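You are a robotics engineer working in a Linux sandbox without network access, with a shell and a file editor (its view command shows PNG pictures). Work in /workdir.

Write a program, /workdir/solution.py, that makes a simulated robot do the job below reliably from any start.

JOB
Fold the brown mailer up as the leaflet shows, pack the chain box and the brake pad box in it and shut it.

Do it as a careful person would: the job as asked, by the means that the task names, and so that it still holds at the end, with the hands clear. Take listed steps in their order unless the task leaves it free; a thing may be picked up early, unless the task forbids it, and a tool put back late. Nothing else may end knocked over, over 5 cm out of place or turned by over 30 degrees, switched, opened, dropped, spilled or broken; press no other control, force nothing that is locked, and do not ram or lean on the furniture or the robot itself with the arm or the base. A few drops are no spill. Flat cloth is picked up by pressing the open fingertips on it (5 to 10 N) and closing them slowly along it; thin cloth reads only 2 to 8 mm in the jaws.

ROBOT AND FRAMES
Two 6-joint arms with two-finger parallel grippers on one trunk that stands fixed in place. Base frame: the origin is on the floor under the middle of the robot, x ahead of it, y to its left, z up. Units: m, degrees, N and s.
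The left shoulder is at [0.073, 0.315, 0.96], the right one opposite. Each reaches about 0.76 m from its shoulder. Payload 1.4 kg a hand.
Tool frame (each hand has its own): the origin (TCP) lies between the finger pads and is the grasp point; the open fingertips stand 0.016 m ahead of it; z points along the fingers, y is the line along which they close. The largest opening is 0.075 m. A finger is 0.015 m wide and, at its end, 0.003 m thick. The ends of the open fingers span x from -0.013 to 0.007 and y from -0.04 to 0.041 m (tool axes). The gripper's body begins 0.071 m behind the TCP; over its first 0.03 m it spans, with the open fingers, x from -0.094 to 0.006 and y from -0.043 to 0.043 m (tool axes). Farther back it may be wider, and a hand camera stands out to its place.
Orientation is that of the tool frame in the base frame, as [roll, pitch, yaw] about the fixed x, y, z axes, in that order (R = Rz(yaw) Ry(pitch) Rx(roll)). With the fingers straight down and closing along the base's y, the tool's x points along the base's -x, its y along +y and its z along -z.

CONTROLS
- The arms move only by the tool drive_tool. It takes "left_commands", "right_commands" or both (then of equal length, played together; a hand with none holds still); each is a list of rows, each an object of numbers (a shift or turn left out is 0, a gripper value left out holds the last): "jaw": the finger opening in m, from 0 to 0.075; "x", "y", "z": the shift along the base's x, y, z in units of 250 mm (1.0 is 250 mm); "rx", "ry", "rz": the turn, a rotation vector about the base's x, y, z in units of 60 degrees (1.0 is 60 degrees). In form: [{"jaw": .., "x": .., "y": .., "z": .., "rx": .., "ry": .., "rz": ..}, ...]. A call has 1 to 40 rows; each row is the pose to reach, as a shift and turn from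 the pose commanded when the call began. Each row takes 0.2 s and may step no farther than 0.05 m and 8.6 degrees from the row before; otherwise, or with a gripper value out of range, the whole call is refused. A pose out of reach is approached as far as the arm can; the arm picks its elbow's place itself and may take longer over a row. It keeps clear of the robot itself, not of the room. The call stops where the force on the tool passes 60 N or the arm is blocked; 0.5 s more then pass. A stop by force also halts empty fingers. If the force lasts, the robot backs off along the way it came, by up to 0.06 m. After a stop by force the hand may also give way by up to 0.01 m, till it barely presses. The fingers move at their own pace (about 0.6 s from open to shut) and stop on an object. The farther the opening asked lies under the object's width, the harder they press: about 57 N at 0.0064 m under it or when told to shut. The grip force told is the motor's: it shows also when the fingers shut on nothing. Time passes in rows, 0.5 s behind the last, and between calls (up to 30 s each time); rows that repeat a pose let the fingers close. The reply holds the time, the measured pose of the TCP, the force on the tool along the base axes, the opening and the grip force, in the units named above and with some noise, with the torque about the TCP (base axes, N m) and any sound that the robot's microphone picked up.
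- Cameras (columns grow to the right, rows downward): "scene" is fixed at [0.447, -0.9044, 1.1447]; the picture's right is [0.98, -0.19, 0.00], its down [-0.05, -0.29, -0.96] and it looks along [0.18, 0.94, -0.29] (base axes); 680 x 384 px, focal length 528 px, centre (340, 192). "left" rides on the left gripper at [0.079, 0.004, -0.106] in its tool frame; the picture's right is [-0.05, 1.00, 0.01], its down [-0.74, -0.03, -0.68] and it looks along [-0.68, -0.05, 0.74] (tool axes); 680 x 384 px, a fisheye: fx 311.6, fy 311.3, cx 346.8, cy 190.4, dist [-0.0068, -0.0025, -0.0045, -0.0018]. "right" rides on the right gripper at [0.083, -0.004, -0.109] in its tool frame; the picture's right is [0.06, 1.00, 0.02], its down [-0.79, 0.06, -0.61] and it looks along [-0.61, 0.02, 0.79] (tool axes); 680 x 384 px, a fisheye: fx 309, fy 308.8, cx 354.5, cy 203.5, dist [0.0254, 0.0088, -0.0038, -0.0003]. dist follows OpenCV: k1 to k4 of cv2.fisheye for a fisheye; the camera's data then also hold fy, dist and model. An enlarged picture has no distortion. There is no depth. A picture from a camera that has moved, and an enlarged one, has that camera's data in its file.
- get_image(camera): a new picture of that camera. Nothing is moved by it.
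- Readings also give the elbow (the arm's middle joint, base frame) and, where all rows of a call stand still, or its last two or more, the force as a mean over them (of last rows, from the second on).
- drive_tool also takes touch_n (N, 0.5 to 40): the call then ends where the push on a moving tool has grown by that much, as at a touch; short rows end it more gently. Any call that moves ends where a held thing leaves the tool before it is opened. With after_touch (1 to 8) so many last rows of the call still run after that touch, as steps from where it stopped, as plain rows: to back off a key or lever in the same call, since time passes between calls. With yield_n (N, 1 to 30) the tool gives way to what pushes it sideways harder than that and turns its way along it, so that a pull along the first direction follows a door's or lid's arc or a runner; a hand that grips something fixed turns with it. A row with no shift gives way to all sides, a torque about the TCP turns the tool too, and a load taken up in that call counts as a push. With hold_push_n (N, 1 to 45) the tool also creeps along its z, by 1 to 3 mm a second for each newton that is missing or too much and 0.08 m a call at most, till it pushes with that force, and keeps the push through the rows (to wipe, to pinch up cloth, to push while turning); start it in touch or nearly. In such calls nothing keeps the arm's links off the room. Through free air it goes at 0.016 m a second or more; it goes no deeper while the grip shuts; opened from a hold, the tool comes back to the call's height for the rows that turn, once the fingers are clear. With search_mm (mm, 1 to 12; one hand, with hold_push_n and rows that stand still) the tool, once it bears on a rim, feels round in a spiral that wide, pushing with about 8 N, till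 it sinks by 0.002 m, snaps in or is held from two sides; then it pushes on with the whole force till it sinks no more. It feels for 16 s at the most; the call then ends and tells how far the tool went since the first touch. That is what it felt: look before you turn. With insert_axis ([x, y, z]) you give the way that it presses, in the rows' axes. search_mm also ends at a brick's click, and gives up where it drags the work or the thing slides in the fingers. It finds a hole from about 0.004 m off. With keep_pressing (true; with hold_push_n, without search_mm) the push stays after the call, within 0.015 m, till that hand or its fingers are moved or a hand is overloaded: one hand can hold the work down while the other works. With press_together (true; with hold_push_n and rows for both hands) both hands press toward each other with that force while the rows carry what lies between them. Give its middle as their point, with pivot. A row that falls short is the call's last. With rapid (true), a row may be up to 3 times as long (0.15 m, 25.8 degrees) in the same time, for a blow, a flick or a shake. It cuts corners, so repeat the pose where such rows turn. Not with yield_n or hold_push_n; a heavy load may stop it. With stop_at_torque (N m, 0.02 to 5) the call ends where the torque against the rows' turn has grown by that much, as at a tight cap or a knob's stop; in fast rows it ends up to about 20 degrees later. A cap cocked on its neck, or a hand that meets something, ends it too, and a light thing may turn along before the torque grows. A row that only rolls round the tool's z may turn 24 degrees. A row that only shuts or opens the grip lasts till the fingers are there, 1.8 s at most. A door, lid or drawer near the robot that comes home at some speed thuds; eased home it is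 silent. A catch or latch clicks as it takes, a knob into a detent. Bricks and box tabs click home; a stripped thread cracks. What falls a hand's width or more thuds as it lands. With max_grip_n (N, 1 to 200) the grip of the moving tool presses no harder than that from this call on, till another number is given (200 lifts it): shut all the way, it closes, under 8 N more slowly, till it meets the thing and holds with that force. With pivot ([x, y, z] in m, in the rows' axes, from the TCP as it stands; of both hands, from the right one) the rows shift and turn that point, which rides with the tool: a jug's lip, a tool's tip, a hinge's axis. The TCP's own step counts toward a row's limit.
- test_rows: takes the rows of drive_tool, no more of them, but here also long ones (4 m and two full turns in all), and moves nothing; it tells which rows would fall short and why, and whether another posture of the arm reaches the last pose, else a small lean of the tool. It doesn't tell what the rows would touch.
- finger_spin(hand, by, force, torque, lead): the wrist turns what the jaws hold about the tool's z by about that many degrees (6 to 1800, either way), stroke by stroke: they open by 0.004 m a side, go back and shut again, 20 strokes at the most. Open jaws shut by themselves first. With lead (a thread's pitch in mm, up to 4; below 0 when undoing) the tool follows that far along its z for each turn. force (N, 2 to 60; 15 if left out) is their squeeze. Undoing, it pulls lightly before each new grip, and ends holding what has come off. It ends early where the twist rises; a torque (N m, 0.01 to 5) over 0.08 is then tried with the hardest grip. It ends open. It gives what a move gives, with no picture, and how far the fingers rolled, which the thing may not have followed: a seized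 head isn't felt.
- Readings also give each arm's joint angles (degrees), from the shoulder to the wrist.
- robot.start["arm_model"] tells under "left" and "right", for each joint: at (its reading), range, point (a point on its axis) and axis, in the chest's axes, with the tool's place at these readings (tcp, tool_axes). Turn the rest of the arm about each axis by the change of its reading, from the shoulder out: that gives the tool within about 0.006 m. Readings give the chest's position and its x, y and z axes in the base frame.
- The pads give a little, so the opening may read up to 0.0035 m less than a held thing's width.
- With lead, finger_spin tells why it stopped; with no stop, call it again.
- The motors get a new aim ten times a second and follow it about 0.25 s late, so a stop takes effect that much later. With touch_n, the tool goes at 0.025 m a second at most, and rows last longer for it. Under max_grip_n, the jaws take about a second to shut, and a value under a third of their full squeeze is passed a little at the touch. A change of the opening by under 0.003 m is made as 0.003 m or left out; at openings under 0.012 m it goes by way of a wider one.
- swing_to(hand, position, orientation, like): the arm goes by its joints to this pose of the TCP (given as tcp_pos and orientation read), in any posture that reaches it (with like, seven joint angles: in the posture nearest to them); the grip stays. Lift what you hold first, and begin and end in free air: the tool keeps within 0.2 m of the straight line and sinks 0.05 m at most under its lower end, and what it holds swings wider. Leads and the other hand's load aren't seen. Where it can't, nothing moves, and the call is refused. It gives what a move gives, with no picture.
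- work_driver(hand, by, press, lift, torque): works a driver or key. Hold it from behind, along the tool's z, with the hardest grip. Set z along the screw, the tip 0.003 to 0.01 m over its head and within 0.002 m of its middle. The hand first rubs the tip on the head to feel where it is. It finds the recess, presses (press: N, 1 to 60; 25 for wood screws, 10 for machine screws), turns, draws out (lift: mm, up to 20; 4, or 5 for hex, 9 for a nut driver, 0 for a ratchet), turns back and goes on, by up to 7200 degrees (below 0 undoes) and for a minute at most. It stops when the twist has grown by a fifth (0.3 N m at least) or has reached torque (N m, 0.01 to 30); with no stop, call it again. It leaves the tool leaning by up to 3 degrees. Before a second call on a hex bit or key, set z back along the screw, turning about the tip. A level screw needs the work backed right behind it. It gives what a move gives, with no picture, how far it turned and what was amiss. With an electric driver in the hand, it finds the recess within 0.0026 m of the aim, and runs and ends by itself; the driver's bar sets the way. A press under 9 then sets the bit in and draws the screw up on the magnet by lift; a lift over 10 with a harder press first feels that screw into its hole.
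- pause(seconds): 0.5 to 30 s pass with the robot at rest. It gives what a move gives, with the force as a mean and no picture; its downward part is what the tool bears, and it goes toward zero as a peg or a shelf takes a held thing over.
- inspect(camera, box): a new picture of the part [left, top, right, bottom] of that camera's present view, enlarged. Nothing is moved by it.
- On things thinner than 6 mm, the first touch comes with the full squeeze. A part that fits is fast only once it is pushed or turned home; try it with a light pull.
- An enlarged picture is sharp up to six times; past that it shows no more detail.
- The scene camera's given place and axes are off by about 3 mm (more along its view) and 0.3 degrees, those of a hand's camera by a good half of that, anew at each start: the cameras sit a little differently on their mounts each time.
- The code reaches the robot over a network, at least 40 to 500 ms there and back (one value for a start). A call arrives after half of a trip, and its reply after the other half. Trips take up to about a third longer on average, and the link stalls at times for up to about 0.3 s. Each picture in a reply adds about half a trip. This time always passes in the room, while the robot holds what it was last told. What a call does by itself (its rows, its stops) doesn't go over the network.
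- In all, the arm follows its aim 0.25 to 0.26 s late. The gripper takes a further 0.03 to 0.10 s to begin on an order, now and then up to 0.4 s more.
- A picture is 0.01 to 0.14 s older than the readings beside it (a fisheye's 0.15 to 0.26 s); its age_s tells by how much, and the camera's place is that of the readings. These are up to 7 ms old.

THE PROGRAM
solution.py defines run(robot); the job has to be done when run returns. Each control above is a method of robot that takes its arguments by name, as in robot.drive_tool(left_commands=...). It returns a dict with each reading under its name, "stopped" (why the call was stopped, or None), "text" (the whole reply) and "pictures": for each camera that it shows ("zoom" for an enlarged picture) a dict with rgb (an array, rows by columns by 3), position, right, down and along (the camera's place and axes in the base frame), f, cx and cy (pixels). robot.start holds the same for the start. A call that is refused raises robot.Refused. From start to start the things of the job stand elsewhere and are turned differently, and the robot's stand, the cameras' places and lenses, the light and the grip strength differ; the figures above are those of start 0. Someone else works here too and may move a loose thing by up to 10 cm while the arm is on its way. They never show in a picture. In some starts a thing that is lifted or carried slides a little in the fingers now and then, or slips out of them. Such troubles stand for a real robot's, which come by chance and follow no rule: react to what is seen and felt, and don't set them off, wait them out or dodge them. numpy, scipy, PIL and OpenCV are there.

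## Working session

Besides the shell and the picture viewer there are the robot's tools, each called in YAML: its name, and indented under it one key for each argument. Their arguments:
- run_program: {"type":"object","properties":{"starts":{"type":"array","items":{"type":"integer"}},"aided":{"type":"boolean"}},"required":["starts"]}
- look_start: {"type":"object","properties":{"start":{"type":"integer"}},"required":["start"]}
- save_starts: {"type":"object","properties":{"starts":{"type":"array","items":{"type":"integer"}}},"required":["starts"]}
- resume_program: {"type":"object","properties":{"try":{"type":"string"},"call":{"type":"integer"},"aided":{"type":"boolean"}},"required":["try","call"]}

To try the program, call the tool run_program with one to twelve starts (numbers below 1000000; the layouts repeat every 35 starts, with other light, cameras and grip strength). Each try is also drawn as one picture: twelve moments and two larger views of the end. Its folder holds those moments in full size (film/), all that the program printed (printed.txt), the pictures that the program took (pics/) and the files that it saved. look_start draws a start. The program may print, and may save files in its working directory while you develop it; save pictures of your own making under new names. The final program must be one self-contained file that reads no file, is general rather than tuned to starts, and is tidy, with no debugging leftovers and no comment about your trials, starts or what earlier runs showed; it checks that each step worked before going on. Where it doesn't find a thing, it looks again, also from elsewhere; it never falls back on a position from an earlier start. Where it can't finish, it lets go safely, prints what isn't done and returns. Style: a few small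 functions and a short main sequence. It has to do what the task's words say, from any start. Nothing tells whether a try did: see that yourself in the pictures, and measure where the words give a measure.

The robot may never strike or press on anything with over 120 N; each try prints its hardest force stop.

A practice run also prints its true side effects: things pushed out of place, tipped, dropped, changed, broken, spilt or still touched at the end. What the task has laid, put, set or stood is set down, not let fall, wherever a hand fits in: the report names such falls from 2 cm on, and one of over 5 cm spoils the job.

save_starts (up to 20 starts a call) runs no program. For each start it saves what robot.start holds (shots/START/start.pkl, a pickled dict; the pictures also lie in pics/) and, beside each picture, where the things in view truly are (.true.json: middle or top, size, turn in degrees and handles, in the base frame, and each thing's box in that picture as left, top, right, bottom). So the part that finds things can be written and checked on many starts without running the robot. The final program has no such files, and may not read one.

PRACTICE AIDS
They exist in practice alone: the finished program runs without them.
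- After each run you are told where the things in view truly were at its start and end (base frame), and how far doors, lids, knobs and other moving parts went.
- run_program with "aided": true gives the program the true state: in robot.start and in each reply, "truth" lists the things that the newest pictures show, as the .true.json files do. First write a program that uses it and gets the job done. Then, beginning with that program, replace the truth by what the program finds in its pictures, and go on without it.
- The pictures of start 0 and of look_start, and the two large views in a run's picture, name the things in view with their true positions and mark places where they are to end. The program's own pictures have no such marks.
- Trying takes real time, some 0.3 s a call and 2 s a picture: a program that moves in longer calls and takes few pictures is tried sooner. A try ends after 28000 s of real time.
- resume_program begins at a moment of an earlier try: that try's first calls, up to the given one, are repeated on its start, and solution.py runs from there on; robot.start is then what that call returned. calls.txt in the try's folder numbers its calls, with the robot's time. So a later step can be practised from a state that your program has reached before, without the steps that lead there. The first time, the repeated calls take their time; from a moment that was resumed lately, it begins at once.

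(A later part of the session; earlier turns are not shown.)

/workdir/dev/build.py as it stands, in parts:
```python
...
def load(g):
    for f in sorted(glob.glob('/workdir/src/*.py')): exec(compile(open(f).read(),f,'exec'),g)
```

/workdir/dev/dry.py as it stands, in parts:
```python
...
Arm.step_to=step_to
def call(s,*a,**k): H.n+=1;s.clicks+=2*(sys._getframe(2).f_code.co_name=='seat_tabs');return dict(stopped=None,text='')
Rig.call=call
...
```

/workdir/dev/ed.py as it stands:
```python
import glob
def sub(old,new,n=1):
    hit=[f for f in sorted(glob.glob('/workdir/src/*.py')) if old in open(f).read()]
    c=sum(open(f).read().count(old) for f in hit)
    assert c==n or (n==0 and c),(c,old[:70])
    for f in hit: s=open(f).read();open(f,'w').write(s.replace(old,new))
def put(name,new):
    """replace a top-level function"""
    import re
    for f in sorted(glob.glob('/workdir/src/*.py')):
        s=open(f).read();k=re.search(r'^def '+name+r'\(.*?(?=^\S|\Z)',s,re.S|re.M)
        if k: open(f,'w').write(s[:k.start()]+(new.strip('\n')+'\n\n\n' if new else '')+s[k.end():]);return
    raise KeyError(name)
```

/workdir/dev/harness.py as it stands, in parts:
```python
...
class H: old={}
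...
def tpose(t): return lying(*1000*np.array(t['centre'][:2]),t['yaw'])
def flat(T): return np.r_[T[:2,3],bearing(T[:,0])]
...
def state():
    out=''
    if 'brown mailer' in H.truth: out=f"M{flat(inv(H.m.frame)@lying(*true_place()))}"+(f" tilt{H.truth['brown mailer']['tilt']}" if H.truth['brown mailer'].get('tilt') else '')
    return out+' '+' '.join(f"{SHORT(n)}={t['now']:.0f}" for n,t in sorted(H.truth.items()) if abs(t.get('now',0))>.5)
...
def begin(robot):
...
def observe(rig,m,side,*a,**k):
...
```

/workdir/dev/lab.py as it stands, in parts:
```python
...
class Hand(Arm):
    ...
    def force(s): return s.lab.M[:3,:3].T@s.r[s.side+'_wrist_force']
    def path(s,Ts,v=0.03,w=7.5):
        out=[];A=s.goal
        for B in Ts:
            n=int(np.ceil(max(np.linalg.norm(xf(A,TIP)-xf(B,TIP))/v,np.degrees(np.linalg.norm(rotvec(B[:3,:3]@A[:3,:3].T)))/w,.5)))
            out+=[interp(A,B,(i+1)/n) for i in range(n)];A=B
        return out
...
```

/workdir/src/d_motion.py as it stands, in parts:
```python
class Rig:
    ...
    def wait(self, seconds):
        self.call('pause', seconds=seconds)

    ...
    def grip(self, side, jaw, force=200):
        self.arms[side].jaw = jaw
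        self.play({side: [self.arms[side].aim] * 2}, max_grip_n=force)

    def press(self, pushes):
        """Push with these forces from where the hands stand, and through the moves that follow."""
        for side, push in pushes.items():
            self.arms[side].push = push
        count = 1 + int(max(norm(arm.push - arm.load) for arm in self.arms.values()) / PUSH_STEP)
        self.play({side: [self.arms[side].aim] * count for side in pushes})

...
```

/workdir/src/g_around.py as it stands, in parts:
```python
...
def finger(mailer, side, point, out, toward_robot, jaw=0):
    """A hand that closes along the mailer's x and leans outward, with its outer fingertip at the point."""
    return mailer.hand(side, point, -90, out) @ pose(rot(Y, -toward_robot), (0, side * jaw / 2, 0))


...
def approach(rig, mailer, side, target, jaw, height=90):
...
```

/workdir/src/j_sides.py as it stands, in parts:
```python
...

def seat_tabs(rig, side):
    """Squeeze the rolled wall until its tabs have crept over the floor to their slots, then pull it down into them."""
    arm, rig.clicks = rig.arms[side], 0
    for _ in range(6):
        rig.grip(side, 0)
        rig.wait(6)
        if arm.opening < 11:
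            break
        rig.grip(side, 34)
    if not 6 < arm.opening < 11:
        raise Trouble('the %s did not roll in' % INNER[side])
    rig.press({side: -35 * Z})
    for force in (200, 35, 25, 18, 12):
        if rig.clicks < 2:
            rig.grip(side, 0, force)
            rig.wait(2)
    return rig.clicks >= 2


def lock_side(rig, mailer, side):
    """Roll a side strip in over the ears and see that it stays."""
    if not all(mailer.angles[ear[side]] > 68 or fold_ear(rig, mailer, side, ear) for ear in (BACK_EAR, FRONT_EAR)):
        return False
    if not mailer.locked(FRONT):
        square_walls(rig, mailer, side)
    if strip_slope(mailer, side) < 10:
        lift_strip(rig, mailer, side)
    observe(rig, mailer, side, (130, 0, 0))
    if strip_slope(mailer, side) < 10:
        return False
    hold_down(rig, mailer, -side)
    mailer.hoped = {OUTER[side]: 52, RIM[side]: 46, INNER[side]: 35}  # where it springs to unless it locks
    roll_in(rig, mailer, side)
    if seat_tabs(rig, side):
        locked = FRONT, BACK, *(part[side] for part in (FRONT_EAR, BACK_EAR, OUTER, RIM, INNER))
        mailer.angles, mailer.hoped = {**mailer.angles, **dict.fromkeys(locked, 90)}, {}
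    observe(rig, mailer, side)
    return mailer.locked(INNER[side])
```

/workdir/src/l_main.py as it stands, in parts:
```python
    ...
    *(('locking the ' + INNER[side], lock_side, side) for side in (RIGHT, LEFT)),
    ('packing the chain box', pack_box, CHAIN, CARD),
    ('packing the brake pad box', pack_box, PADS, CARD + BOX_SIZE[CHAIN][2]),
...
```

resume_program:
  try: "083_start54"
  call: 467
  aided: true

```text
start 54: the program ran to its end; ended at 970 s after 8 calls; force stops 0; side effects: wm box left side is still touched; wm box left inner is still touched; picture: runs/093_start54/film.png
truly, at the start (base frame, m): brown mailer middle [0.476, -0.062, 0.732], turned -111.0 degrees; chain box middle [0.405, 0.353, 0.74], turned 10.0 degrees; brown mailer inside top [0.48, -0.064, 0.734], turned -111.0 degrees; brake pad box middle [0.496, -0.288, 0.74], turned 78.0 degrees; brown mailer left front ear middle [0.439, 0.074, 0.732], turned to -0.0 degrees (shut 90.0, open 0.0); brown mailer front wall middle [0.397, -0.032, 0.732], turned to 0.0 degrees (shut 90.0, open 0.0); brown mailer left outer wall middle [0.521, 0.054, 0.732], turned to -0.0 degrees (shut 90.0, open 0.0); brown mailer left wall top middle [0.534, 0.087, 0.732], turned to 0.0 degrees (shut 90.0, open 0.0); brown mailer left inner wall middle [0.546, 0.118, 0.732], turned to 0.0 degrees (shut 90.0, open 0.0); brown mailer right inner wall middle [0.406, -0.243, 0.732], turned to 0.0 degrees (shut 90.0, open 0.0); brown mailer right front ear middle [0.356, -0.138, 0.732], turned to -0.0 degrees (shut 90.0, open 0.0); brown mailer right wall top middle [0.418, -0.211, 0.732], turned to 0.0 degrees (shut 90.0, open 0.0); brown mailer left back ear middle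 [0.596, 0.013, 0.732], turned to 0.0 degrees (shut 90.0, open 0.0); brown mailer right outer wall middle [0.431, -0.179, 0.732], turned to -0.0 degrees (shut 90.0, open 0.0); brown mailer back wall middle [0.556, -0.094, 0.732], turned to -0.0 degrees (shut 90.0, open 0.0); brown mailer right back ear middle [0.513, -0.199, 0.732], turned to 0.0 degrees (shut 90.0, open 0.0)
truly, at the end (base frame, m): brown mailer middle [0.441, -0.001, 0.733], turned -86.0 degrees; chain box middle [0.405, 0.352, 0.74], turned 11.0 degrees; brake pad box middle [0.423, -0.333, 0.74], turned 90.0 degrees; brown mailer left front ear middle [0.405, 0.088, 0.763], turned to 89.5 degrees (shut 90.0, open 0.0); brown mailer left inner wall middle [0.435, 0.086, 0.765], turned to 100.2 degrees (shut 90.0, open 0.0); brown mailer left outer wall middle [0.435, 0.093, 0.764], turned to 89.7 degrees (shut 90.0, open 0.0); brown mailer left wall top middle [0.435, 0.09, 0.796], turned to 80.2 degrees (shut 90.0, open 0.0); brown mailer left back ear middle [0.466, 0.091, 0.763], turned to 89.5 degrees (shut 90.0, open 0.0); brown mailer front wall middle [0.386, -0.004, 0.764], turned to 89.1 degrees (shut 90.0, open 0.0); brown mailer left lid wing middle [0.489, 0.108, 0.848], turned to 1.3 degrees (shut 90.0, open 0.0); brown mailer back wall middle [0.495, 0.003, 0.764], turned to 89.1 degrees (shut 90.0, open 0.0); brown mailer right lid wing middle [0.502, -0.101, 0.849], turned to 0.7 degrees (shut 90.0, open 0.0); brown mailer right wall top middle [0.446, -0.09, 0.797], turned to 78.4 degrees (shut 90.0, open 0.0); brown mailer lid middle [0.496, 0.004, 0.848], turned to 0.3 degrees (shut 90.0, open 0.0); brown mailer right front ear middle [0.416, -0.092, 0.763], turned to 89.5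 degrees (shut 90.0, open 0.0); brown mailer right outer wall middle [0.446, -0.094, 0.765], turned to 89.7 degrees (shut 90.0, open 0.0)
truly, parts that move: brown mailer left front ear turns from 90 (shut) to 0 (open) degrees: -0 at the start, -0 to 89.5 on the way, 89.5 at the end; brown mailer front wall turns from 90 (shut) to 0 (open) degrees: 0 at the start, 0 to 89.1 on the way, 89.1 at the end; brown mailer left outer wall turns from 90 (shut) to 0 (open) degrees: -0 at the start, -0 to 90 on the way, 89.7 at the end; brown mailer left wall top turns from 90 (shut) to 0 (open) degrees: 0 at the start, 0 to 80.2 on the way, 80.2 at the end; brown mailer left inner wall turns from 90 (shut) to 0 (open) degrees: 0 at the start, 0 to 110.6 on the way, 100.2 at the end; brown mailer right inner wall turns from 90 (shut) to 0 (open) degrees: 0 at the start, 0 to 0 on the way, 0 at the end; brown mailer right front ear turns from 90 (shut) to 0 (open) degrees: -0 at the start, -0 to 89.5 on the way, 89.5 at the end; brown mailer right wall top turns from 90 (shut) to 0 (open) degrees: 0 at the start, 0 to 78.4 on the way, 78.4 at the end
resume mismatch 0.0
start 0 40.2 0.0085 [2.2, -1.6, 37.6] [69.7, 110.4]
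open 0 0.8 0.0127 [0.4, -1.0, 3.1] [70.1, 105.5]
7.5 0 20.1 0.0088 [-0.4, 0.0, 1.0] [69.5, 110.6]
w 0 19.2 0.0088 [-0.6, -0.2, 0.6] [69.5, 110.6]
press 0 21.6 0.009 [4.6, -2.7, 29.9] [79.5, 100.8]
w 2 20.7 0.009 [2.1, -2.1, 31.9] [80.2, 100.2]
w 2 20.9 0.009 [1.6, -2.3, 32.3] [80.2, 100.2]
w 2 21.1 0.009 [1.3, -0.7, 33.7] [80.2, 100.2]
```

```bash
cd /workdir/dev; python - <<'E'
from ed import *
put('seat_tabs','''
def seat_tabs(rig, side):
    """Squeeze the rolled wall until its tabs have crept over the floor to their slots, then pull it down into them."""
    arm, rig.clicks = rig.arms[side], 0
    for _ in range(6):
        rig.grip(side, 0)
        rig.wait(6)
        if arm.opening < 11:
            break
        rig.grip(side, 34)
    for lighter in (7.5, 8.3, 9, 12):  # the outer finger has to slip
        if 6 < arm.opening < 11 and rig.clicks < 2:
            rig.press({side: -35 * Z})
            rig.wait(12)
            rig.press({side: 0 * Z})
            rig.grip(side, 12.5)
            rig.grip(side, lighter)
    rig.grip(side, 30 if rig.clicks >= 2 else 75)
    return rig.clicks >= 2
''')
sub('''        mailer.angles, mailer.hoped = {**mailer.angles, **dict.fromkeys(locked, 90)}, {}
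    observe(rig, mailer, side)
    return mailer.locked(INNER[side])
''','''        mailer.angles, mailer.hoped = {**mailer.angles, **dict.fromkeys(locked, 90)}, {}
    else:
        mailer.angles, mailer.hoped = {**mailer.angles, **mailer.hoped}, dict.fromkeys(mailer.hoped, 89)
    observe(rig, mailer, side)
    return mailer.locked(INNER[side])


def press_home(rig, mailer, side):
    """Press on a side wall's top, so that its tabs go right down in their slots."""
    approach(rig, mailer, side, finger(mailer, side, (89, -5, 65), 0, 25), 0)
    rig.press({side: -35 * Z})
    rig.wait(8)
    borne = rig.arms[side].force[2] > 15
    observe(rig, mailer, side)
    return borne
''')
E
cd ..; cat > solution.py <<'E'
import sys;sys.path.insert(0,'/workdir/dev')
from harness import *
def run(robot):
    rig,m=begin(robot);H.cheat=False
    side=LEFT if H.n>400 else RIGHT
    rig.press({side:0*Z})
    print(seat_tabs(rig,side))
    locked = FRONT, BACK, *(part[side] for part in (FRONT_EAR, BACK_EAR, OUTER, RIM, INNER))
    m.angles, m.hoped = {**m.angles, **dict.fromkeys(locked, 90)}, {}
    observe(rig,m,side)
    for s in {side,RIGHT}: print(press_home(rig,m,s),state())
E
```

```text
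(no output)
```

resume_program:
  try: "083_start54"
  call: 467
  aided: true

```text
start 54: the program ran to its end; ended at 1068 s after 36 calls; force stops 0; side effects: none; picture: runs/094_start54/film.png
truly, at the start (base frame, m): brown mailer middle [0.476, -0.062, 0.732], turned -111.0 degrees; chain box middle [0.405, 0.353, 0.74], turned 10.0 degrees; brown mailer inside top [0.48, -0.064, 0.734], turned -111.0 degrees; brake pad box middle [0.496, -0.288, 0.74], turned 78.0 degrees; brown mailer left front ear middle [0.439, 0.074, 0.732], turned to -0.0 degrees (shut 90.0, open 0.0); brown mailer front wall middle [0.397, -0.032, 0.732], turned to 0.0 degrees (shut 90.0, open 0.0); brown mailer left outer wall middle [0.521, 0.054, 0.732], turned to -0.0 degrees (shut 90.0, open 0.0); brown mailer left wall top middle [0.534, 0.087, 0.732], turned to 0.0 degrees (shut 90.0, open 0.0); brown mailer left inner wall middle [0.546, 0.118, 0.732], turned to 0.0 degrees (shut 90.0, open 0.0); brown mailer right inner wall middle [0.406, -0.243, 0.732], turned to 0.0 degrees (shut 90.0, open 0.0); brown mailer right front ear middle [0.356, -0.138, 0.732], turned to -0.0 degrees (shut 90.0, open 0.0); brown mailer right wall top middle [0.418, -0.211, 0.732], turned to 0.0 degrees (shut 90.0, open 0.0); brown mailer left back ear middle [0.596, 0.013, 0.732], turned to 0.0 degrees (shut 90.0, open 0.0); brown mailer right outer wall middle [0.431, -0.179, 0.732], turned to -0.0 degrees (shut 90.0, open 0.0); brown mailer back wall middle [0.556, -0.094, 0.732], turned to -0.0 degrees (shut 90.0, open 0.0); brown mailer right back ear middle [0.513, -0.199, 0.732], turned to 0.0 degrees (shut 90.0, open 0.0)
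truly, at the end (base frame, m): brown mailer middle [0.441, 0.0, 0.732], turned -87.0 degrees; chain box middle [0.405, 0.352, 0.74], turned 11.0 degrees; brown mailer inside top [0.445, 0.0, 0.734], turned -87.0 degrees; brake pad box middle [0.423, -0.333, 0.74], turned 90.0 degrees; brown mailer left lid wing middle [0.489, 0.108, 0.848], turned to 1.3 degrees (shut 90.0, open 0.0); brown mailer right lid wing middle [0.502, -0.102, 0.848], turned to 0.7 degrees (shut 90.0, open 0.0); brown mailer left wall top middle [0.436, 0.09, 0.795], turned to 95.0 degrees (shut 90.0, open 0.0); brown mailer right wall top middle [0.447, -0.09, 0.795], turned to 93.7 degrees (shut 90.0, open 0.0); brown mailer tuck flap middle [0.496, 0.003, 0.928], turned to 0.2 degrees (shut 90.0, open 0.0); brown mailer left outer wall middle [0.435, 0.093, 0.764], turned to 89.6 degrees (shut 90.0, open 0.0); brown mailer left inner wall middle [0.436, 0.086, 0.764], turned to 85.4 degrees (shut 90.0, open 0.0); brown mailer left front ear middle [0.405, 0.088, 0.762], turned to 89.5 degrees (shut 90.0, open 0.0); brown mailer lid middle [0.496, 0.003, 0.848], turned to 0.3 degrees (shut 90.0, open 0.0); brown mailer right outer wall middle [0.447, -0.094, 0.764], turned to 89.6 degrees (shut 90.0, open 0.0); brown mailer right inner wall middle [0.446, -0.087, 0.764], turned to 85.6 degrees (shut 90.0, open 0.0); brown mailer right front ear middle [0.416, -0.092, 0.762], turned to 89.5 degrees (shut 90.0, open 0.0)
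truly, parts that move: brown mailer left front ear turns from 90 (shut) to 0 (open) degrees: -0 at the start, -0 to 89.5 on the way, 89.5 at the end; brown mailer front wall turns from 90 (shut) to 0 (open) degrees: 0 at the start, 0 to 89.4 on the way, 89.4 at the end; brown mailer left outer wall turns from 90 (shut) to 0 (open) degrees: -0 at the start, -0 to 90 on the way, 89.6 at the end; brown mailer left wall top turns from 90 (shut) to 0 (open) degrees: 0 at the start, 0 to 95 on the way, 95 at the end; brown mailer left inner wall turns from 90 (shut) to 0 (open) degrees: 0 at the start, 0 to 110.6 on the way, 85.4 at the end; brown mailer right inner wall turns from 90 (shut) to 0 (open) degrees: 0 at the start, 0 to 100.9 on the way, 85.6 at the end; brown mailer right front ear turns from 90 (shut) to 0 (open) degrees: -0 at the start, -0 to 89.5 on the way, 89.5 at the end; brown mailer right wall top turns from 90 (shut) to 0 (open) degrees: 0 at the start, 0 to 94.9 on the way, 93.7 at the end
resume mismatch 0.0
True
True M[-0.7  0.9  0.2] lfe=90 liw=88 low=90 lwt=91 lw=1 rfe=90 riw=85 row=90 rwt=95 rw=1
True M[-1.2  1.6 -0.1] lfe=90 liw=85 low=90 lwt=95 lw=1 rfe=90 riw=86 row=90 rwt=94 rw=1
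```

```bash
cd /workdir; dev/tr; cat $(ls -d runs/* | tail -1)/log.txt
```

```text
#468 L[-88 -7 24] e[1 4 2] w8 | M[434 0 -87] tilt=0
#471 L[-93 -18 12] e[-4 -7 -10] p[0 0 -35] w8 | 
#472 | liw=110 lwt=70
#473 L[-88 -6 23] e[1 4 1] w8 | 
#474 L[-87 -8 24] e[2 2 2] w12 | M[435 2 -86] liw=108
#475 L[-88 -9 23] e[1 1 1] w9 | 
#476 L[-94 -19 10] e[-5 -9 -12] p[0 0 -35] w9 | M[433 1 -86] liw=92 lwt=88 fw=89 bw=89
#476 >> heard: click, click
#477 | liw=87 lwt=93
#478 L[-88 -9 21] e[1 1 -1] w9 | 
#479 L[-88 -9 22] e[1 1 0] w12 | 
#480 L[-88 -9 22] e[1 1 0] w9 | 
#481 L[-88 -9 21] e[1 1 -1] w30 | lwt=91
#482 L[-185 -16 128] e[0 -1 -2] w30 | 
#483 L[-158 2 193] e[1 1 1] w75 | 
#486 L[-160 -5 192] e[1 0 1] w75 R[185 -16 131] e[0 -1 1] w0 | 
#487 R[88 -5 68] e[-1 0 3] w0 | 
#488 R[91 -15 54] e[2 -10 -11] p[0 0 -35] w0 | rwt=95 riw=86
#490 R[88 -5 67] e[-1 0 2] w0 | 
#491 R[186 -15 130] e[1 0 0] w0 | 
#492 R[160 8 199] e[1 0 1] w75 | 
#495 L[-185 -16 129] e[0 -1 -1] w0 R[159 6 199] e[1 0 1] w75 | 
#496 L[-89 -6 66] e[0 -1 1] w0 | 
#497 L[-93 -15 54] e[-4 -10 -11] p[0 0 -35] w0 | lwt=95 liw=85
#499 L[-89 -5 66] e[1 0 1] w0 | 
#500 L[-184 -16 129] e[1 -1 -1] w0 | 
#501 L[-160 3 192] e[-1 1 1] w75 | 
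  >>#476 heard: click, click
  #485 see[-1.  -0.1 -0.6] rw=-2/1 
  #494 see[-0.9 -0.8 -0.2] rw=-2/1 
  #503 see[-1.5 -1.3  0.1] rw=-2/1 
```

```bash
cd /workdir/dev; python - <<'E'
from ed import *
sub('''    for lighter in (7.5, 8.3, 9, 12):  # the outer finger has to slip
        if 6 < arm.opening < 11 and rig.clicks < 2:
            rig.press({side: -35 * Z})
            rig.wait(12)
            rig.press({side: 0 * Z})
            rig.grip(side, 12.5)
            rig.grip(side, lighter)
''','''    for jaws in ((), (12.5, 7.5), (0,), (12.5, 8.3)):  # a lighter grip lets the outer finger slip
        if 6 < arm.opening < 11 and rig.clicks < 2:
            for jaw in jaws:
                rig.grip(side, jaw)
            rig.press({side: -35 * Z})
            rig.wait(12)
            rig.press({side: 0 * Z})
''')
sub('''    rig.press({side: -35 * Z})
    rig.wait(8)
    borne = rig.arms[side].force[2] > 15''','''    rig.press({side: -30 * Z})
    rig.wait(8)
    borne = rig.arms[side].force[2] > 15''')
sub('''    ('packing the chain box',''','''    *(('pressing the ' + RIM[side], press_home, side) for side in (LEFT, RIGHT)),
    ('packing the chain box',''')
E
cd ..; dev/tr 651 700 086_start51 | cut -c1-200; cat runs/086_start51/log.txt
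```

```text
#652 | l=54
#655 L[-185 -16 130] e[0 -1 0] w6 | 
#656 L[-89 0 67] e[2 0 3] w6 | 
#657 L[-91 -10 56] e[0 -10 -8] p[7 0 -28] w5 R[158 -5 200] e[0 0 1] w75 | 
#661 R[186 -14 130] e[1 1 0] w70 | 
#662 R[-24 -138 101] e[1 -1 1] w70 | 
#663 R[-24 -124 100] e[1 -2 0] w70 | tf=53 l=51
#664 R[-24 -117 84] e[1 -1 0] w70 | tf=71
#665 R[-24 -109 74] e[1 -2 1] p[0 1 0] w70 | tf=84
#666 R[-25 -98 69] e[0 -2 0] p[-1 1 0] w70 | tf=95 l=49
#667 R[-25 -89 68] e[0 0 1] p[-1 2 0] w70 | tf=102 l=47
#668 R[-24 -82 66] e[1 1 1] p[-1 2 -1] w70 | tf=108
#669 R[-25 -77 64] e[0 1 1] p[-1 2 -1] w70 | tf=113
#670 R[-24 -76 57] e[1 2 1] p[-2 2 -1] w70 | tf=116 l=49
#671 R[-25 -77 50] e[0 1 2] p[-2 2 -2] w70 | l=56
#672 L[-87 0 68] e[4 -1 3] w6 R[-26 -76 51] e[-1 2 3] p[-2 2 -2] w70 | M[416 5 -87] tf=112
#673 L[-185 -16 130] e[0 -1 0] w6 R[-29 -74 52] e[-4 4 4] p[-2 2 -2] w70 | M[420 7 -88] tf=111 l=53
#674 L[-185 -15 130] e[0 0 0] w0 | 
#675 L[-61 -2 127] e[1 0 1] w0 | 
#676 L[-58 -9 114] e[4 7 5] w0 R[-28 -75 51] e[-3 3 3] p[-2 2 -2] w70 | M[422 6 -88] tf=109 l=59
#677 L[-58 -13 106] e[4 8 7] p[-1 -1 -1] w0 R[-27 -76 51] e[-2 2 2] p[-2 2 -2] w70 | M[423 6 -86] tf=106 l=65
#678 L[-65 -37 87] e[-3 -12 -4] p[-2 -3 -2] w0 | tf=97 fw=87 l=81
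#679 L[-70 -47 81] e[-8 -22 -10] p[-2 -3 -2] w0 R[3 -83 82] e[0 1 -1] w70 | M[422 3 -83] l=80
#680 R[186 -16 131] e[1 -1 1] w70 | 
#681 L[-70 -46 73] e[-8 -18 -8] p[-1 -1 -2] w0 | tf=95 l=83
#682 L[-64 -26 68] e[-2 3 -1] p[0 2 -1] w0 | M[439 -2 -87] tf=93 fw=89 l=86
#683 L[-75 -40 55] e[-13 -11 -14] p[0 0 -8] w0 | 
#684 L[-77 -41 55] e[-15 -12 -14] p[0 0 -8] w0 | 
#685 L[-63 -32 67] e[-1 -3 -2] w0 | 
#686 L[-184 -16 130] e[1 -1 0] w0 | 
#688 R[158 -7 199] e[0 -1 0] w75 | 
S18 @651 shutting the lid
  #654 see[ 0.  -0.2  0.3] l=55/54 tf=48/46 lw=101/96 rw=103/95 
  #660 see[-0.3  0.2  0.4] l=55/54 tf=48/46 lw=101/96 rw=103/95 
  #690 see[0.1 0.1 0.3] l=85/85 tf=91/94 lw=101/95 rw=103/95 
```

resume_program:
  try: "083_start45"
  call: 366
  aided: true

```text
start 45: the program ran to its end; ended at 947 s after 25 calls; force stops 0; side effects: none; picture: runs/095_start45/film.png
truly, at the start (base frame, m): brown mailer middle [0.331, 0.026, 0.742], turned -104.0 degrees; chain box middle [0.27, 0.413, 0.75], turned -180.0 degrees; brown mailer inside top [0.335, 0.025, 0.743], turned -104.0 degrees; brake pad box middle [0.413, -0.233, 0.749], turned 34.0 degrees; brown mailer right outer wall middle [0.3, -0.095, 0.742], turned to -0.0 degrees (shut 90.0, open 0.0); brown mailer right wall top middle [0.292, -0.129, 0.742], turned to 0.0 degrees (shut 90.0, open 0.0); brown mailer right back ear middle [0.385, -0.105, 0.742], turned to 0.0 degrees (shut 90.0, open 0.0); brown mailer right inner wall middle [0.283, -0.162, 0.742], turned to 0.0 degrees (shut 90.0, open 0.0); brown mailer right front ear middle [0.222, -0.063, 0.742], turned to -0.0 degrees (shut 90.0, open 0.0); brown mailer back wall middle [0.414, 0.005, 0.742], turned to -0.0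 degrees (shut 90.0, open 0.0); brown mailer left front ear middle [0.278, 0.157, 0.742], turned to -0.0 degrees (shut 90.0, open 0.0); brown mailer front wall middle [0.249, 0.047, 0.742], turned to 0.0 degrees (shut 90.0, open 0.0); brown mailer right lid wing middle [0.47, -0.118, 0.742], turned to 0.0 degrees (shut 90.0, open 0.0); brown mailer left outer wall middle [0.362, 0.147, 0.742], turned to -0.0 degrees (shut 90.0, open 0.0); brown mailer left wall top middle [0.371, 0.181, 0.742], turned to 0.0 degrees (shut 90.0, open 0.0); brown mailer left inner wall middle [0.379, 0.214, 0.742], turned to 0.0 degrees (shut 90.0, open 0.0)
truly, at the end (base frame, m): brown mailer middle [0.418, 0.007, 0.742], turned -89.0 degrees; chain box middle [0.27, 0.413, 0.75], turned -180.0 degrees; brown mailer inside top [0.422, 0.007, 0.743], turned -89.0 degrees; brake pad box middle [0.345, -0.334, 0.749], turned 89.0 degrees; brown mailer left lid wing middle [0.473, 0.113, 0.857], turned to 1.3 degrees (shut 90.0, open 0.0); brown mailer right lid wing middle [0.477, -0.097, 0.857], turned to -0.0 degrees (shut 90.0, open 0.0); brown mailer left inner wall middle [0.415, 0.201, 0.742], turned to -0.2 degrees (shut 90.0, open 0.0); brown mailer left front ear middle [0.385, 0.098, 0.773], turned to 85.7 degrees (shut 90.0, open 0.0); brown mailer left wall top middle [0.416, 0.167, 0.742], turned to 0.1 degrees (shut 90.0, open 0.0); brown mailer left back ear middle [0.448, 0.101, 0.773], turned to 81.4 degrees (shut 90.0, open 0.0); brown mailer left outer wall middle [0.416, 0.132, 0.742], turned to 0.1 degrees (shut 90.0, open 0.0); brown mailer right wall top middle [0.419, -0.083, 0.805], turned to 93.0 degrees (shut 90.0, open 0.0); brown mailer tuck flap middle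 [0.477, 0.008, 0.937], turned to 0.0 degrees (shut 90.0, open 0.0); brown mailer right outer wall middle [0.419, -0.086, 0.774], turned to 89.6 degrees (shut 90.0, open 0.0); brown mailer right back ear middle [0.45, -0.083, 0.773], turned to 89.5 degrees (shut 90.0, open 0.0); brown mailer right inner wall middle [0.419, -0.079, 0.773], turned to 86.4 degrees (shut 90.0, open 0.0)
truly, parts that move: brown mailer right outer wall turns from 90 (shut) to 0 (open) degrees: -0 at the start, -0 to 90.6 on the way, 89.6 at the end; brown mailer right wall top turns from 90 (shut) to 0 (open) degrees: 0 at the start, -0.3 to 94 on the way, 93 at the end; brown mailer right back ear turns from 90 (shut) to 0 (open) degrees: 0 at the start, -10.4 to 141.2 on the way, 89.5 at the end; brown mailer right inner wall turns from 90 (shut) to 0 (open) degrees: 0 at the start, 0 to 112.2 on the way, 86.4 at the end; brown mailer right front ear turns from 90 (shut) to 0 (open) degrees: -0 at the start, -22.6 to 143.2 on the way, 89.5 at the end; brown mailer back wall turns from 90 (shut) to 0 (open) degrees: -0 at the start, -0.1 to 141.1 on the way, 87.9 at the end; brown mailer left front ear turns from 90 (shut) to 0 (open) degrees: -0 at the start, -22.6 to 144.6 on the way, 85.7 at the end; brown mailer front wall turns from 90 (shut) to 0 (open) degrees: 0 at the start, 0 to 144.5 on the way, 88 at the end
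resume mismatch 0.0
True
True M[ 1.2 -1.  -0.5] lbe=81 lfe=86 lw=1 rbe=90 riw=86 row=90 rwt=93
```

```bash
cd /workdir; dev/tr; cat $(ls -d runs/* | tail -1)/log.txt; cat src/h_boxes.py
```

```text
#370 R[92 -17 13] e[3 -7 -9] p[0 0 -35] w9 | 
#372 R[87 -8 24] e[-2 2 2] w9 | riw=110 rwt=70
#373 R[87 -8 24] e[-2 2 2] w13 | M[411 5 -89] riw=106
#374 R[88 -8 24] e[-1 2 2] w9 | M[411 7 -89] riw=112 rwt=68
#375 R[93 -18 12] e[4 -8 -10] p[0 0 -35] w9 | riw=99 rwt=81 bw=85
#375 >> heard: click, click
#376 | riw=98 rwt=83 bw=87
#377 R[88 -8 22] e[-1 2 0] w9 | 
#378 R[89 -10 22] e[0 0 0] w30 | fw=87
#379 R[185 -16 129] e[0 -1 -1] w30 | 
#380 R[176 25 193] e[0 -1 0] w75 | 
#383 L[-184 -23 130] e[0 1 0] w0 R[185 -16 129] e[0 -1 -1] w0 | 
#384 R[88 -6 67] e[-1 -1 2] w0 | 
#385 R[93 -14 56] e[4 -9 -9] p[0 0 -30] w0 | rwt=94 riw=86
#387 R[89 -6 66] e[0 0 1] w0 | 
#388 R[184 -15 129] e[-1 0 -1] w0 | 
#389 R[177 26 193] e[0 -1 0] w75 | 
  >>#375 heard: click, click
  #382 see[ 0.5  0.7 -0.2] lfe=88/86 lbe=85/81 rw=-1/-0 
  #391 see[1.  1.2 0.5] lfe=88/86 lbe=85/81 rw=-1/-0 
# ---------------------------------------------------------------- making room, packing

def mat_front(mailer, y):
    corners = mailer.mat[np.argsort(mailer.mat[:, 0])[:2]]
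    return np.polyval(np.polyfit(corners[:, 1], corners[:, 0], 1), y)


def way_home(mailer):
    """The shift and turn that bring the mailer toward the place where both hands can work on it."""
    x, y, yaw = mailer.place
    return np.r_[412 - x, -y, np.clip(wrap(-90 - yaw), -55, 55)]


def find_box(rig, mailer, name):
    """Look for a box on one side of the mailer, then on the other."""
    for side in rig.arms:
        withdraw(rig, mailer, side)
    for side in (LEFT, RIGHT) if name == CHAIN else (RIGHT, LEFT):
        for x, y in ((410, 310), (410, 430), (360, 210), (470, 210)):
            place = spot_box(look_at(rig, side, np.array([x, -side * y, 0]), 380, -5, -100 * side), name)
            if place is not None:
                return place
        rig.park(side)
    raise Trouble('the %s is not to be seen' % name)


def box_grasp(arm, place):
    """The camera's bearing and the lean of a hand that takes a box; near the robot there is no room to lean."""
    home = bearing(arm.points[0][:2] - place[:2]) + 15 * arm.side
    camera = home + wrap(place[2] - home, 180)
    return camera, np.interp(place[0] + 135 * heading(camera)[0], (150, 200), (3, 25))


def holds_box(arm, name):
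    if abs(arm.opening - BOX_SIZE[name][1]) > 12:
        raise Trouble('the %s is not in the hand' % name)


def take_box(rig, name, place):
    """Close in on a box, looking again on the way, and pick it up; returns the hand's side and lean."""
    side = LEFT if place[1] > 0 else RIGHT
    arm = rig.arms[side]
    rig.park(-side)
    for distance in (260, 185):
        place = spot_box(look_at(rig, side, np.r_[place[:2], 18], distance, 6, box_grasp(arm, place)[0]), name)
        if place is None:
            raise Trouble('the %s is no longer there' % name)
    camera, lean = box_grasp(arm, place)
    arm.pickup = hand_at((*place[:2], 4), camera, lean, camera)
    rig.trace({side: [shift(z=up) @ arm.pickup for up in (26, 4, 0)]}, 20)
    if arm.lag[2] < -6:
        raise Trouble('a finger came down on the %s' % name)
    rig.grip(side, 0, 7)
    rig.wait(1)
    rig.rise(side, height=22)
    holds_box(arm, name)
    return side, lean


def clear_box(rig, mailer, name):
    """Stand a box well to the side, unless it lies there."""
    place = find_box(rig, mailer, name)
    if abs(place[1]) < 275 + BOX_SIZE[name][0] / 2:
        side, lean = take_box(rig, name, place)
        y = -side * (300 + BOX_SIZE[name][0] / 2)
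        spot = hand_at((np.clip(mat_front(mailer, y) + 80, 340, 480), y, 4), -90 * side, lean, -90 * side)
        rig.reach({side: spot}, 0, 35)
        rig.grip(side, 75)
        rig.rise(side, height=120)
        place = find_box(rig, mailer, name)
    return abs(place[1]) >= 275 + BOX_SIZE[name][0] / 2


def slide_blank(rig, mailer, move):
    """Slide the flat blank with a fingertip in each of two opposite nooks of its outline.

    A half-leaning finger digs itself into the mat, so a hand stands either upright or very flat.
    """
    def nook(side, part, gap=4):
        return carry(lying(*mailer.place + part * move), side * np.r_[139.4 + gap, np.copysign(55.3 + gap, move[2]), 0])

    def at(side, part, gap=4):
        point, shoulder = nook(side, part, gap), rig.arms[side].points[0]
        toward, distance = bearing(shoulder - point), norm((shoulder - point)[:2])
        first, last = (norm((shoulder - nook(side, end))[:2]) for end in (0, 1))
        if first < 400 or first < last < 445:
            return hand_at(point, -105 * side, np.interp(distance, (425, 540), (-3, 25)), toward)
        return hand_at(point, toward + 80 * side, np.interp(distance, (320, 420), (5, 54)), toward)

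    rig.reach({side: at(side, 0, 10) for side in rig.arms}, 0, 60)
    rig.press(dict.fromkeys(rig.arms, -2 * Z))
    for part in np.linspace(0, 1, 3 + int(norm(move * (1, 1, 3)) / 10)):
        rig.trace({side: [at(side, part)] for side in rig.arms}, 6)
        if any(norm(arm.lag) > 22 or norm(arm.force) > 33 for arm in rig.arms.values()):
            break
    else:
        for _ in range(2):
            rig.press({side: arm.push + (0.3, 0.3, 0) * arm.lag for side, arm in rig.arms.items()})
    rig.rise(LEFT, RIGHT, height=120)
    mailer.place = mailer.place + part * move


def square_blank(rig, mailer):
    """Lay the blank square before the robot."""
    for slack in (1, 1, 1.2, 1.5, 2, 2):
        rig.park(LEFT)
        view = look_at(rig, RIGHT, carry(mailer.frame, (0, 50, 0)), 350, 5)
        fits = [fit_mailer(Mailer(place, mailer.mat), [view], {}) for place in (mailer.place, search_blank(view))]
        mailer.place = max(fits, key=lambda fit: fit[0])[2].place
        rig.park(RIGHT)
        if (abs(way_home(mailer)) / slack < (10, 15, 4)).all():
            return True
        slide_blank(rig, mailer, way_home(mailer))
    return False


def square_tray(rig, mailer):
    """Slide a tray that has strayed back by its front wall."""
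    side = LEFT if mailer.place[1] > 0 else RIGHT
    point = behind_wall(mailer, FRONT, mailer.angles[FRONT], 35, 45, -CARD / 2)
    withdraw(rig, mailer, -side)
    rig.park(-side)
    approach(rig, mailer, side, tongs(mailer, side, point, 25), 40)
    rig.grip(side, 0, 30)
    mailer.place = mailer.place + way_home(mailer)
    rig.trace({side: [tongs(mailer, side, point, 25)]}, 5)
    rig.grip(side, 40)
    observe(rig, mailer, side)


def pack_box(rig, mailer, name, floor):
    """Set a box down in the tray, at the given height, and see that it lies there."""
    side, lean = take_box(rig, name, find_box(rig, mailer, name))
    arm = rig.arms[side]
    observe(rig, mailer, -side)
    rig.park(-side)
    rig.rise(side, height=110)
    approach(rig, mailer, side, tongs(mailer, side, (0, 10, floor + 12), lean - 3, 16), 0, 100)
    rig.grip(side, max(arm.opening, 50) + 12)
    rig.trace({side: [arm.goal @ shift(z=-50)]})
    observe(rig, mailer, side)
    for camera in (135, 110, 160):
        place = spot_box(look_at(rig, side, carry(mailer.frame, (0, 0, floor)), 380, -6, -camera * side), name, floor)
        if place is not None and norm((place - mailer.place)[:2]) < 50:
            return True
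    return False
```

```bash
cd /workdir; cat src/e_vision.py | sed -n '1,260p' | grep -n -E 'BOX_SIZE|CHAIN' | head; python - <<'E'
import pickle,glob,sys
sys.path.insert(0,'/workdir/dev')
from harness import *
for r in ['086_start51','083_start51','083_start55','083_start56','083_start57','083_start58','083_start59']:
    seen={}
    for f in sorted(glob.glob(f'/workdir/runs/{r}/v*.pkl'))[-14:]:
        v=pickle.load(open(f,'rb'));T=v['truth']
        if 'brown mailer' not in T: continue
        M=tpose(T['brown mailer'])
        for n in ('chain box','brake pad box'):
            if n in T: seen[n]=(f[-8:-4],flat(inv(M)@tpose(T[n])).round(1),T[n].get('size'))
    print(r,seen)
E
```

```text
66:    contours = cv2.findContours(np.uint8(mask), cv2.RETR_EXTERNAL, cv2.CHAIN_APPROX_NONE)[0]
168:CHAIN, PADS = 'chain box', 'brake pad box'
169:BOX_SIZE = {CHAIN: (125, 52, 19), PADS: (73, 48, 17)}
174:    *size, height = BOX_SIZE[name]
176:    tint = view.blueness + 0.4 if name == CHAIN else view.redness - 0.4
086_start51 {}
083_start51 {'chain box': ('0765', array([ 3.5,  8.3, -0. ]), [0.125, 0.052, 0.019]), 'brake pad box': ('0765', array([-1.8,  0.8, -1. ]), [0.073, 0.049, 0.016])}
083_start55 {'chain box': ('0669', array([-1.6, 13.2,  0. ]), [0.125, 0.052, 0.019]), 'brake pad box': ('0669', array([ -6.2,   7.7, 178. ]), [0.071, 0.047, 0.017])}
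083_start56 {'chain box': ('0633', array([-0., 14.,  1.]), [0.125, 0.052, 0.019]), 'brake pad box': ('0633', array([-3.4,  9.3, -1. ]), [0.078, 0.052, 0.016])}
083_start57 {'chain box': ('0615', array([ -0.5,  12.2, 177. ]), [0.125, 0.052, 0.019]), 'brake pad box': ('0615', array([-3.1,  7.4, -1. ]), [0.075, 0.05, 0.016])}
083_start58 {'chain box': ('0734', array([-0.3, 16.1, -1. ]), [0.125, 0.052, 0.019]), 'brake pad box': ('0734', array([-3. ,  9.4,  0. ]), [0.072, 0.048, 0.018])}
083_start59 {'chain box': ('0637', array([ -5.4,  13.8, 179. ]), [0.125, 0.052, 0.019]), 'brake pad box': ('0637', array([-3. ,  8.4,  0. ]), [0.069, 0.046, 0.017])}
```

```bash
cd /workdir; for s in 55 57 59; do echo == $s; dev/tr 0 9999 083_start$s | tail -14 | cut -c1-170; done; dev/tr 0 9999 087_start46 | tail -14 | cut -c1-170
```

```text
== 55
#651 L[-184 -15 129] e[1 0 -1] w0 | 
#653 L[-61 -3 127] e[1 -1 1] w0 | 
#654 L[-63 -16 110] e[-1 0 0] w0 | 
#655 L[-61 -18 103] e[1 3 3] w0 | 
#656 L[-59 -21 96] e[3 4 5] p[0 -1 -1] w0 R[20 -21 80] e[5 4 -1] p[-1 5 -2] w49 | M[425 -7 -84] tf=107 l=70
#657 R[49 -43 106] e[2 0 -1] w48 | tf=103
#658 R[188 -14 130] e[3 1 0] w48 | 
#659 L[-66 -35 79] e[-4 -8 -2] p[-1 -2 -2] w0 | l=83 tf=96
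#660 L[-63 -31 69] e[-1 -2 0] p[0 0 -2] w0 | l=89 tf=91
#661 L[-67 -33 63] e[-5 -4 -6] p[0 0 -8] w0 | l=92 tf=88
#663 L[-62 -30 68] e[0 -1 -1] w0 | 
#664 L[-186 -15 130] e[-1 0 0] w0 | 
#666 R[171 15 188] e[2 1 -1] w75 | 
#667 R[169 13 188] e[1 0 -1] w75 | 
== 57
#597 L[-185 -15 131] e[0 0 1] w0 | 
#599 L[-62 -2 127] e[0 -1 1] w0 | 
#600 L[-62 -16 110] e[0 -1 0] w0 | 
#601 L[-59 -15 105] e[3 6 5] w0 | tf=107
#602 L[-63 -28 90] e[-1 -3 0] p[-1 -1 -1] w0 R[19 -20 82] e[4 5 1] p[-1 4 -2] w47 | M[433 1 -83] tf=101 l=75
#603 R[48 -42 105] e[2 1 -3] w47 | 
#604 R[187 -15 129] e[2 0 -1] w47 | 
#605 L[-63 -31 79] e[-1 -4 -1] p[-1 -1 -1] w0 | l=82 tf=96
#606 L[-62 -30 69] e[0 -1 0] p[0 0 -1] w0 | l=89 tf=91
#607 L[-67 -34 63] e[-5 -5 -6] p[0 0 -8] w0 | l=92 tf=88
#609 L[-62 -29 68] e[0 0 -1] w0 | 
#610 L[-186 -15 129] e[-1 0 0] w0 | 
#612 R[173 26 185] e[1 -1 -1] w75 | 
#613 R[173 26 187] e[1 0 0] w75 | 
== 59
#620 L[-184 -16 130] e[1 0 0] w4 | 
#621 L[-186 -15 131] e[-1 0 1] w0 | 
#622 L[-61 -1 127] e[1 0 1] w0 | 
#623 L[-62 -16 110] e[0 0 0] w0 | 
#624 L[-61 -19 102] e[1 2 2] w0 | 
#625 L[-58 -19 96] e[4 6 6] w0 R[17 -21 81] e[2 4 1] p[-1 3 -2] w50 | tf=105
#626 L[-58 -19 96] e[4 6 5] w0 R[47 -42 107] e[0 1 0] w49 | tf=103 l=69
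#627 L[-59 -21 95] e[3 4 4] w0 R[185 -15 130] e[0 0 0] w49 | 
#628 L[-65 -37 77] e[-3 -10 -4] p[-1 -2 -2] w0 | l=84 tf=95
#629 L[-63 -29 69] e[-1 0 0] p[-1 0 -1] w0 | l=88 tf=91
#630 L[-67 -36 63] e[-5 -7 -6] p[0 0 -8] w0 | l=91 tf=88
#632 L[-63 -29 69] e[-1 0 0] w0 | 
#633 L[-185 -16 130] e[0 -1 0] w0 | 
#635 R[161 -7 192] e[0 0 0] w75 | 
#664 L[-185 -15 130] e[0 0 0] w0 | 
#666 L[-62 -2 127] e[0 0 0] w0 | 
#667 L[-62 -16 110] e[0 -1 0] w0 | 
#668 L[-61 -21 102] e[1 1 2] w0 | 
#669 L[-59 -17 96] e[3 8 6] w0 | tf=105 l=69
#670 L[-59 -19 95] e[3 6 5] w0 R[48 -42 106] e[1 1 -1] w48 | tf=103
#671 R[186 -15 129] e[1 0 -1] w48 | 
#672 L[-65 -36 77] e[-3 -9 -4] p[-1 -2 -2] w0 | tf=95 l=84
#673 L[-62 -29 69] e[0 0 0] p[0 0 -1] w0 | l=88 tf=91
#674 L[-68 -38 62] e[-6 -9 -7] p[0 0 -8] w0 | tf=88 l=91
#676 L[-63 -30 68] e[-1 -1 -1] w0 | 
#677 L[-186 -16 129] e[-1 -1 -1] w0 | 
#679 R[173 20 193] e[1 0 -1] w75 | 
#680 R[172 19 193] e[0 -1 0] w75 | 
```

```bash
cd /workdir; for r in runs/08[1237]_start*; do tail -1 $r/log.txt | grep -oE ' l=[0-9/]+ tf=[0-9/]+' | tr '\n' ' '; done; echo; for s in 41 45 52 53 55 58; do echo == $s; grep -E 'lift_strip/' runs/083_start$s/trace.txt | grep -v -E 'hold_down|approach' | grep -v '| $' | cut -d' ' -f1,3- | cut -c1-130 | head -14; done
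```

```text
 l=92/92 tf=88/88  l=88/92 tf=84/88  l=91/91 tf=88/88  l=93/92 tf=88/88  l=90/91 tf=88/88  l=92/91 tf=88/88  l=90/54 tf=90/58  l=92/91 tf=89/88  l=93/91 tf=88/88  l=92/90 tf=89/89  l=92/92 tf=89/88  l=91/92 tf=85/88  l=91/92 tf=86/88  l=92/91 tf=87/88  l=88/91 tf=90/88  l=88/91 tf=87/88 
== 41
#368 R[193 -1 33] e[-4 -1 -1] p[-9 0 -3] w40 | riw=12 rwt=12
#369 R[177 -3 55] e[-17 -3 6] p[-6 0 -1] w40 | riw=-0 rwt=-0
#402 R[189 -2 34] e[-9 -2 0] p[-9 0 -3] w40 | riw=13 rwt=13 row=5
#403 R[179 -3 52] e[-16 -3 4] p[-6 0 -1] w40 | riw=9 rwt=10 row=19
#404 R[177 -6 64] e[-11 -6 4] p[-6 0 -2] w40 | row=22
#405 R[175 -7 71] e[-5 -7 0] p[-5 0 -3] w40 | row=24
#406 R[168 -6 74] e[-2 -6 -3] p[-5 0 -4] w40 | row=27
#407 R[226 -1 38] e[0 -1 2] w40 | riw=1 rwt=1 row=9
#435 L[-53 15 -8] e[-5 -12 -11] p[4 0 -28] w0 R[197 -2 6] e[-7 -2 3] p[-9 0 -3] w40 | riw=-1 rwt=-1
#436 R[193 -1 33] e[-5 -1 0] p[-9 0 -3] w40 | row=16
#437 R[181 -4 52] e[-14 -4 4] p[-6 0 -1] w40 | riw=5 rwt=6 row=22
#438 R[177 -6 65] e[-11 -6 5] p[-6 0 -2] w40 | row=25
#440 R[168 -7 75] e[-2 -7 -2] p[-5 0 -4] w40 | row=29
#441 R[159 -7 76] e[0 -7 -5] p[-4 0 -4] w40 | row=32
== 45
#323 R[194 -1 31] e[-4 -1 -2] p[-9 0 -3] w40 | riw=12 rwt=12
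#324 R[191 -1 48] e[-3 -1 -1] p[-6 0 -1] w40 | riw=15 rwt=15 row=3
#325 R[183 -1 62] e[-5 -1 1] p[-6 0 -2] w40 | rwt=32 row=1
#326 R[178 -1 72] e[-3 -1 1] p[-5 0 -3] w40 | rwt=41
#327 R[169 -1 75] e[-1 -1 -2] p[-5 0 -4] w40 | rwt=50
#328 R[226 0 35] e[0 0 0] w40 | riw=3 rwt=22
#480 L[-198 0 4] e[6 0 1] p[9 0 -3] w41 R[88 -23 46] e[-2 -3 -2] p[-4 0 -15] w9 | row=90
#481 L[-192 0 34] e[6 0 0] p[9 0 -3] w41 | liw=13 lwt=13
#482 L[-190 0 50] e[4 0 2] p[6 0 -1] w41 | low=6
#483 L[-183 -1 63] e[5 -1 2] p[6 0 -2] w41 | lwt=18 low=12
#484 L[-177 -3 71] e[3 -2 0] p[5 0 -3] w40 | rbe=90 lwt=21 low=15
#485 L[-170 -5 73] e[1 -4 -4] p[5 0 -4] w40 | liw=10 low=20
#486 L[-226 0 36] e[0 0 1] w40 | liw=1 lwt=7 low=4
#500 L[-184 -1 36] e[14 -1 2] p[9 0 -3] w40 | liw=13 lwt=22
== 52
#355 R[193 -1 31] e[-5 -1 -2] p[-9 0 -3] w40 | riw=12 rwt=12
#356 R[190 -1 49] e[-4 -1 1] p[-6 0 -1] w40 | riw=14 rwt=15 row=4
#357 R[184 -1 61] e[-4 -1 1] p[-6 0 -2] w40 | riw=16 rwt=28 row=2
#358 R[178 -1 71] e[-3 -1 0] p[-5 0 -3] w40 | rwt=38
#359 R[170 -1 75] e[0 -1 -3] p[-5 0 -4] w40 | rwt=47 row=-0
#360 R[227 2 37] e[1 2 1] w40 | riw=4 rwt=20
#423 L[-193 -2 33] e[5 -1 0] p[9 0 -3] w40 | liw=13 lwt=13
#424 L[-192 -1 48] e[3 -1 0] p[6 0 -1] w40 | low=5
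#425 L[-185 -2 61] e[3 -2 1] p[6 0 -2] w40 | lwt=16 low=11
#426 L[-177 -3 71] e[4 -3 1] p[5 0 -3] w40 | low=18
#427 L[-171 -3 72] e[0 -3 -5] p[5 0 -4] w40 | liw=11 low=21
#428 L[-227 -1 36] e[-2 -1 1] w40 | liw=1 lwt=3 low=5
#442 L[-188 0 35] e[10 0 1] p[9 0 -3] w40 | liw=12 lwt=15 low=4
#443 L[-186 0 52] e[9 0 3] p[6 0 -1] w40 | liw=10 lwt=13 low=12
== 53
#302 R[194 0 33] e[-4 0 -1] p[-9 0 -3] w41 | riw=13 rwt=12
#303 R[191 0 50] e[-4 1 2] p[-6 0 -1] w41 | riw=15 rwt=18 row=2
#304 R[182 0 63] e[-6 0 3] p[-6 0 -2] w40 | rwt=35 row=0
#305 R[178 -1 72] e[-3 -1 1] p[-5 0 -3] w40 | rwt=41
#306 R[166 -5 76] e[-4 -5 -1] p[-5 0 -4] w40 | riw=-1 rwt=15
#373 L[-192 0 34] e[6 0 0] p[9 0 -3] w41 | liw=13 lwt=13
#374 L[-183 -1 52] e[12 -1 4] p[6 0 -1] w40 | liw=10 lwt=11 low=14
#375 L[-179 -2 64] e[9 -2 4] p[6 0 -2] w40 | low=19
#376 L[-176 -4 72] e[5 -4 1] p[5 0 -3] w40 | low=22
#377 L[-170 -5 73] e[1 -5 -4] p[5 0 -4] w40 | low=24
#378 L[-225 0 36] e[1 0 1] w40 | liw=1 lwt=0 low=7 bw=88
#392 L[-191 -2 34] e[7 -2 0] p[9 0 -3] w41 | liw=4 lwt=4 low=11
#393 L[-188 -3 49] e[7 -3 1] p[6 0 -1] w40 | liw=7 lwt=8 low=14
#394 L[-179 -4 64] e[9 -3 4] p[6 0 -2] w40 | low=22
== 55
#338 R[194 0 32] e[-4 0 -2] p[-9 0 -3] w41 | riw=12 rwt=12
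#339 R[191 -1 49] e[-4 0 1] p[-6 0 -1] w40 | riw=15 rwt=16 row=3
#340 R[183 -1 63] e[-5 -1 3] p[-6 0 -2] w40 | rwt=32
#341 R[177 -1 71] e[-4 -1 0] p[-5 0 -3] w40 | rwt=43 row=-0
#342 R[168 -1 76] e[-2 -1 -1] p[-5 0 -4] w40 | rwt=51
#343 R[225 0 36] e[-1 0 1] w40 | riw=3 rwt=22
#406 L[-191 -1 34] e[7 -1 0] p[9 0 -3] w41 | liw=15 lwt=15
#407 L[-183 -2 52] e[11 -2 4] p[6 0 -1] w40 | low=12
#408 L[-180 -3 63] e[8 -3 2] p[6 0 -2] w40 | liw=12 low=15
#409 L[-177 -4 71] e[4 -4 0] p[5 0 -3] w40 | low=19
#410 L[-169 -5 73] e[1 -5 -4] p[5 0 -4] w40 | liw=10 lwt=12 low=23
#411 L[-226 0 35] e[0 0 0] w40 | liw=2 lwt=2 low=6
#425 L[-188 0 34] e[9 0 1] p[9 0 -3] w41 | liw=16 lwt=17
#426 L[-181 -1 54] e[14 -1 6] p[6 0 -1] w40 | liw=10 lwt=11 low=18
== 58
#318 L[-49 14 -10] e[-6 -16 -13] p[4 0 -28] w0 R[191 -2 32] e[-7 -2 -1] p[-9 0 -3] w40 | riw=12 rwt=12
#319 R[189 -2 49] e[-5 -2 1] p[-6 0 -1] w40 | row=6
#320 R[184 -2 61] e[-4 -2 0] p[-6 0 -2] w40 | riw=15 rwt=24
#321 R[178 -3 70] e[-3 -2 -1] p[-5 0 -3] w40 | rwt=37 row=2
#322 R[170 -3 74] e[0 -3 -3] p[-5 0 -4] w40 | rwt=47 row=-0
#323 R[224 0 36] e[-2 0 0] w40 | riw=3 rwt=20
#324 L[-52 15 -11] e[-10 -16 -14] p[0 0 -28] w0 | M[409 15 -87]
#388 L[-192 -1 33] e[5 -1 -1] p[9 0 -3] w41 | liw=14 lwt=14
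#389 L[-190 -1 50] e[4 -1 2] p[6 0 -1] w41 | lwt=15 low=5
#390 L[-182 -3 63] e[6 -3 2] p[6 0 -2] w40 | lwt=24 low=9
#391 L[-177 -4 70] e[4 -4 -1] p[5 0 -3] w40 | liw=12 low=14
#392 L[-171 -4 72] e[-1 -4 -5] p[5 0 -4] w40 | low=16
#393 L[-226 1 36] e[0 1 1] w40 | liw=0 lwt=9 low=1
#407 L[-186 -1 35] e[11 0 1] p[9 0 -3] w40 | liw=11 lwt=23
```

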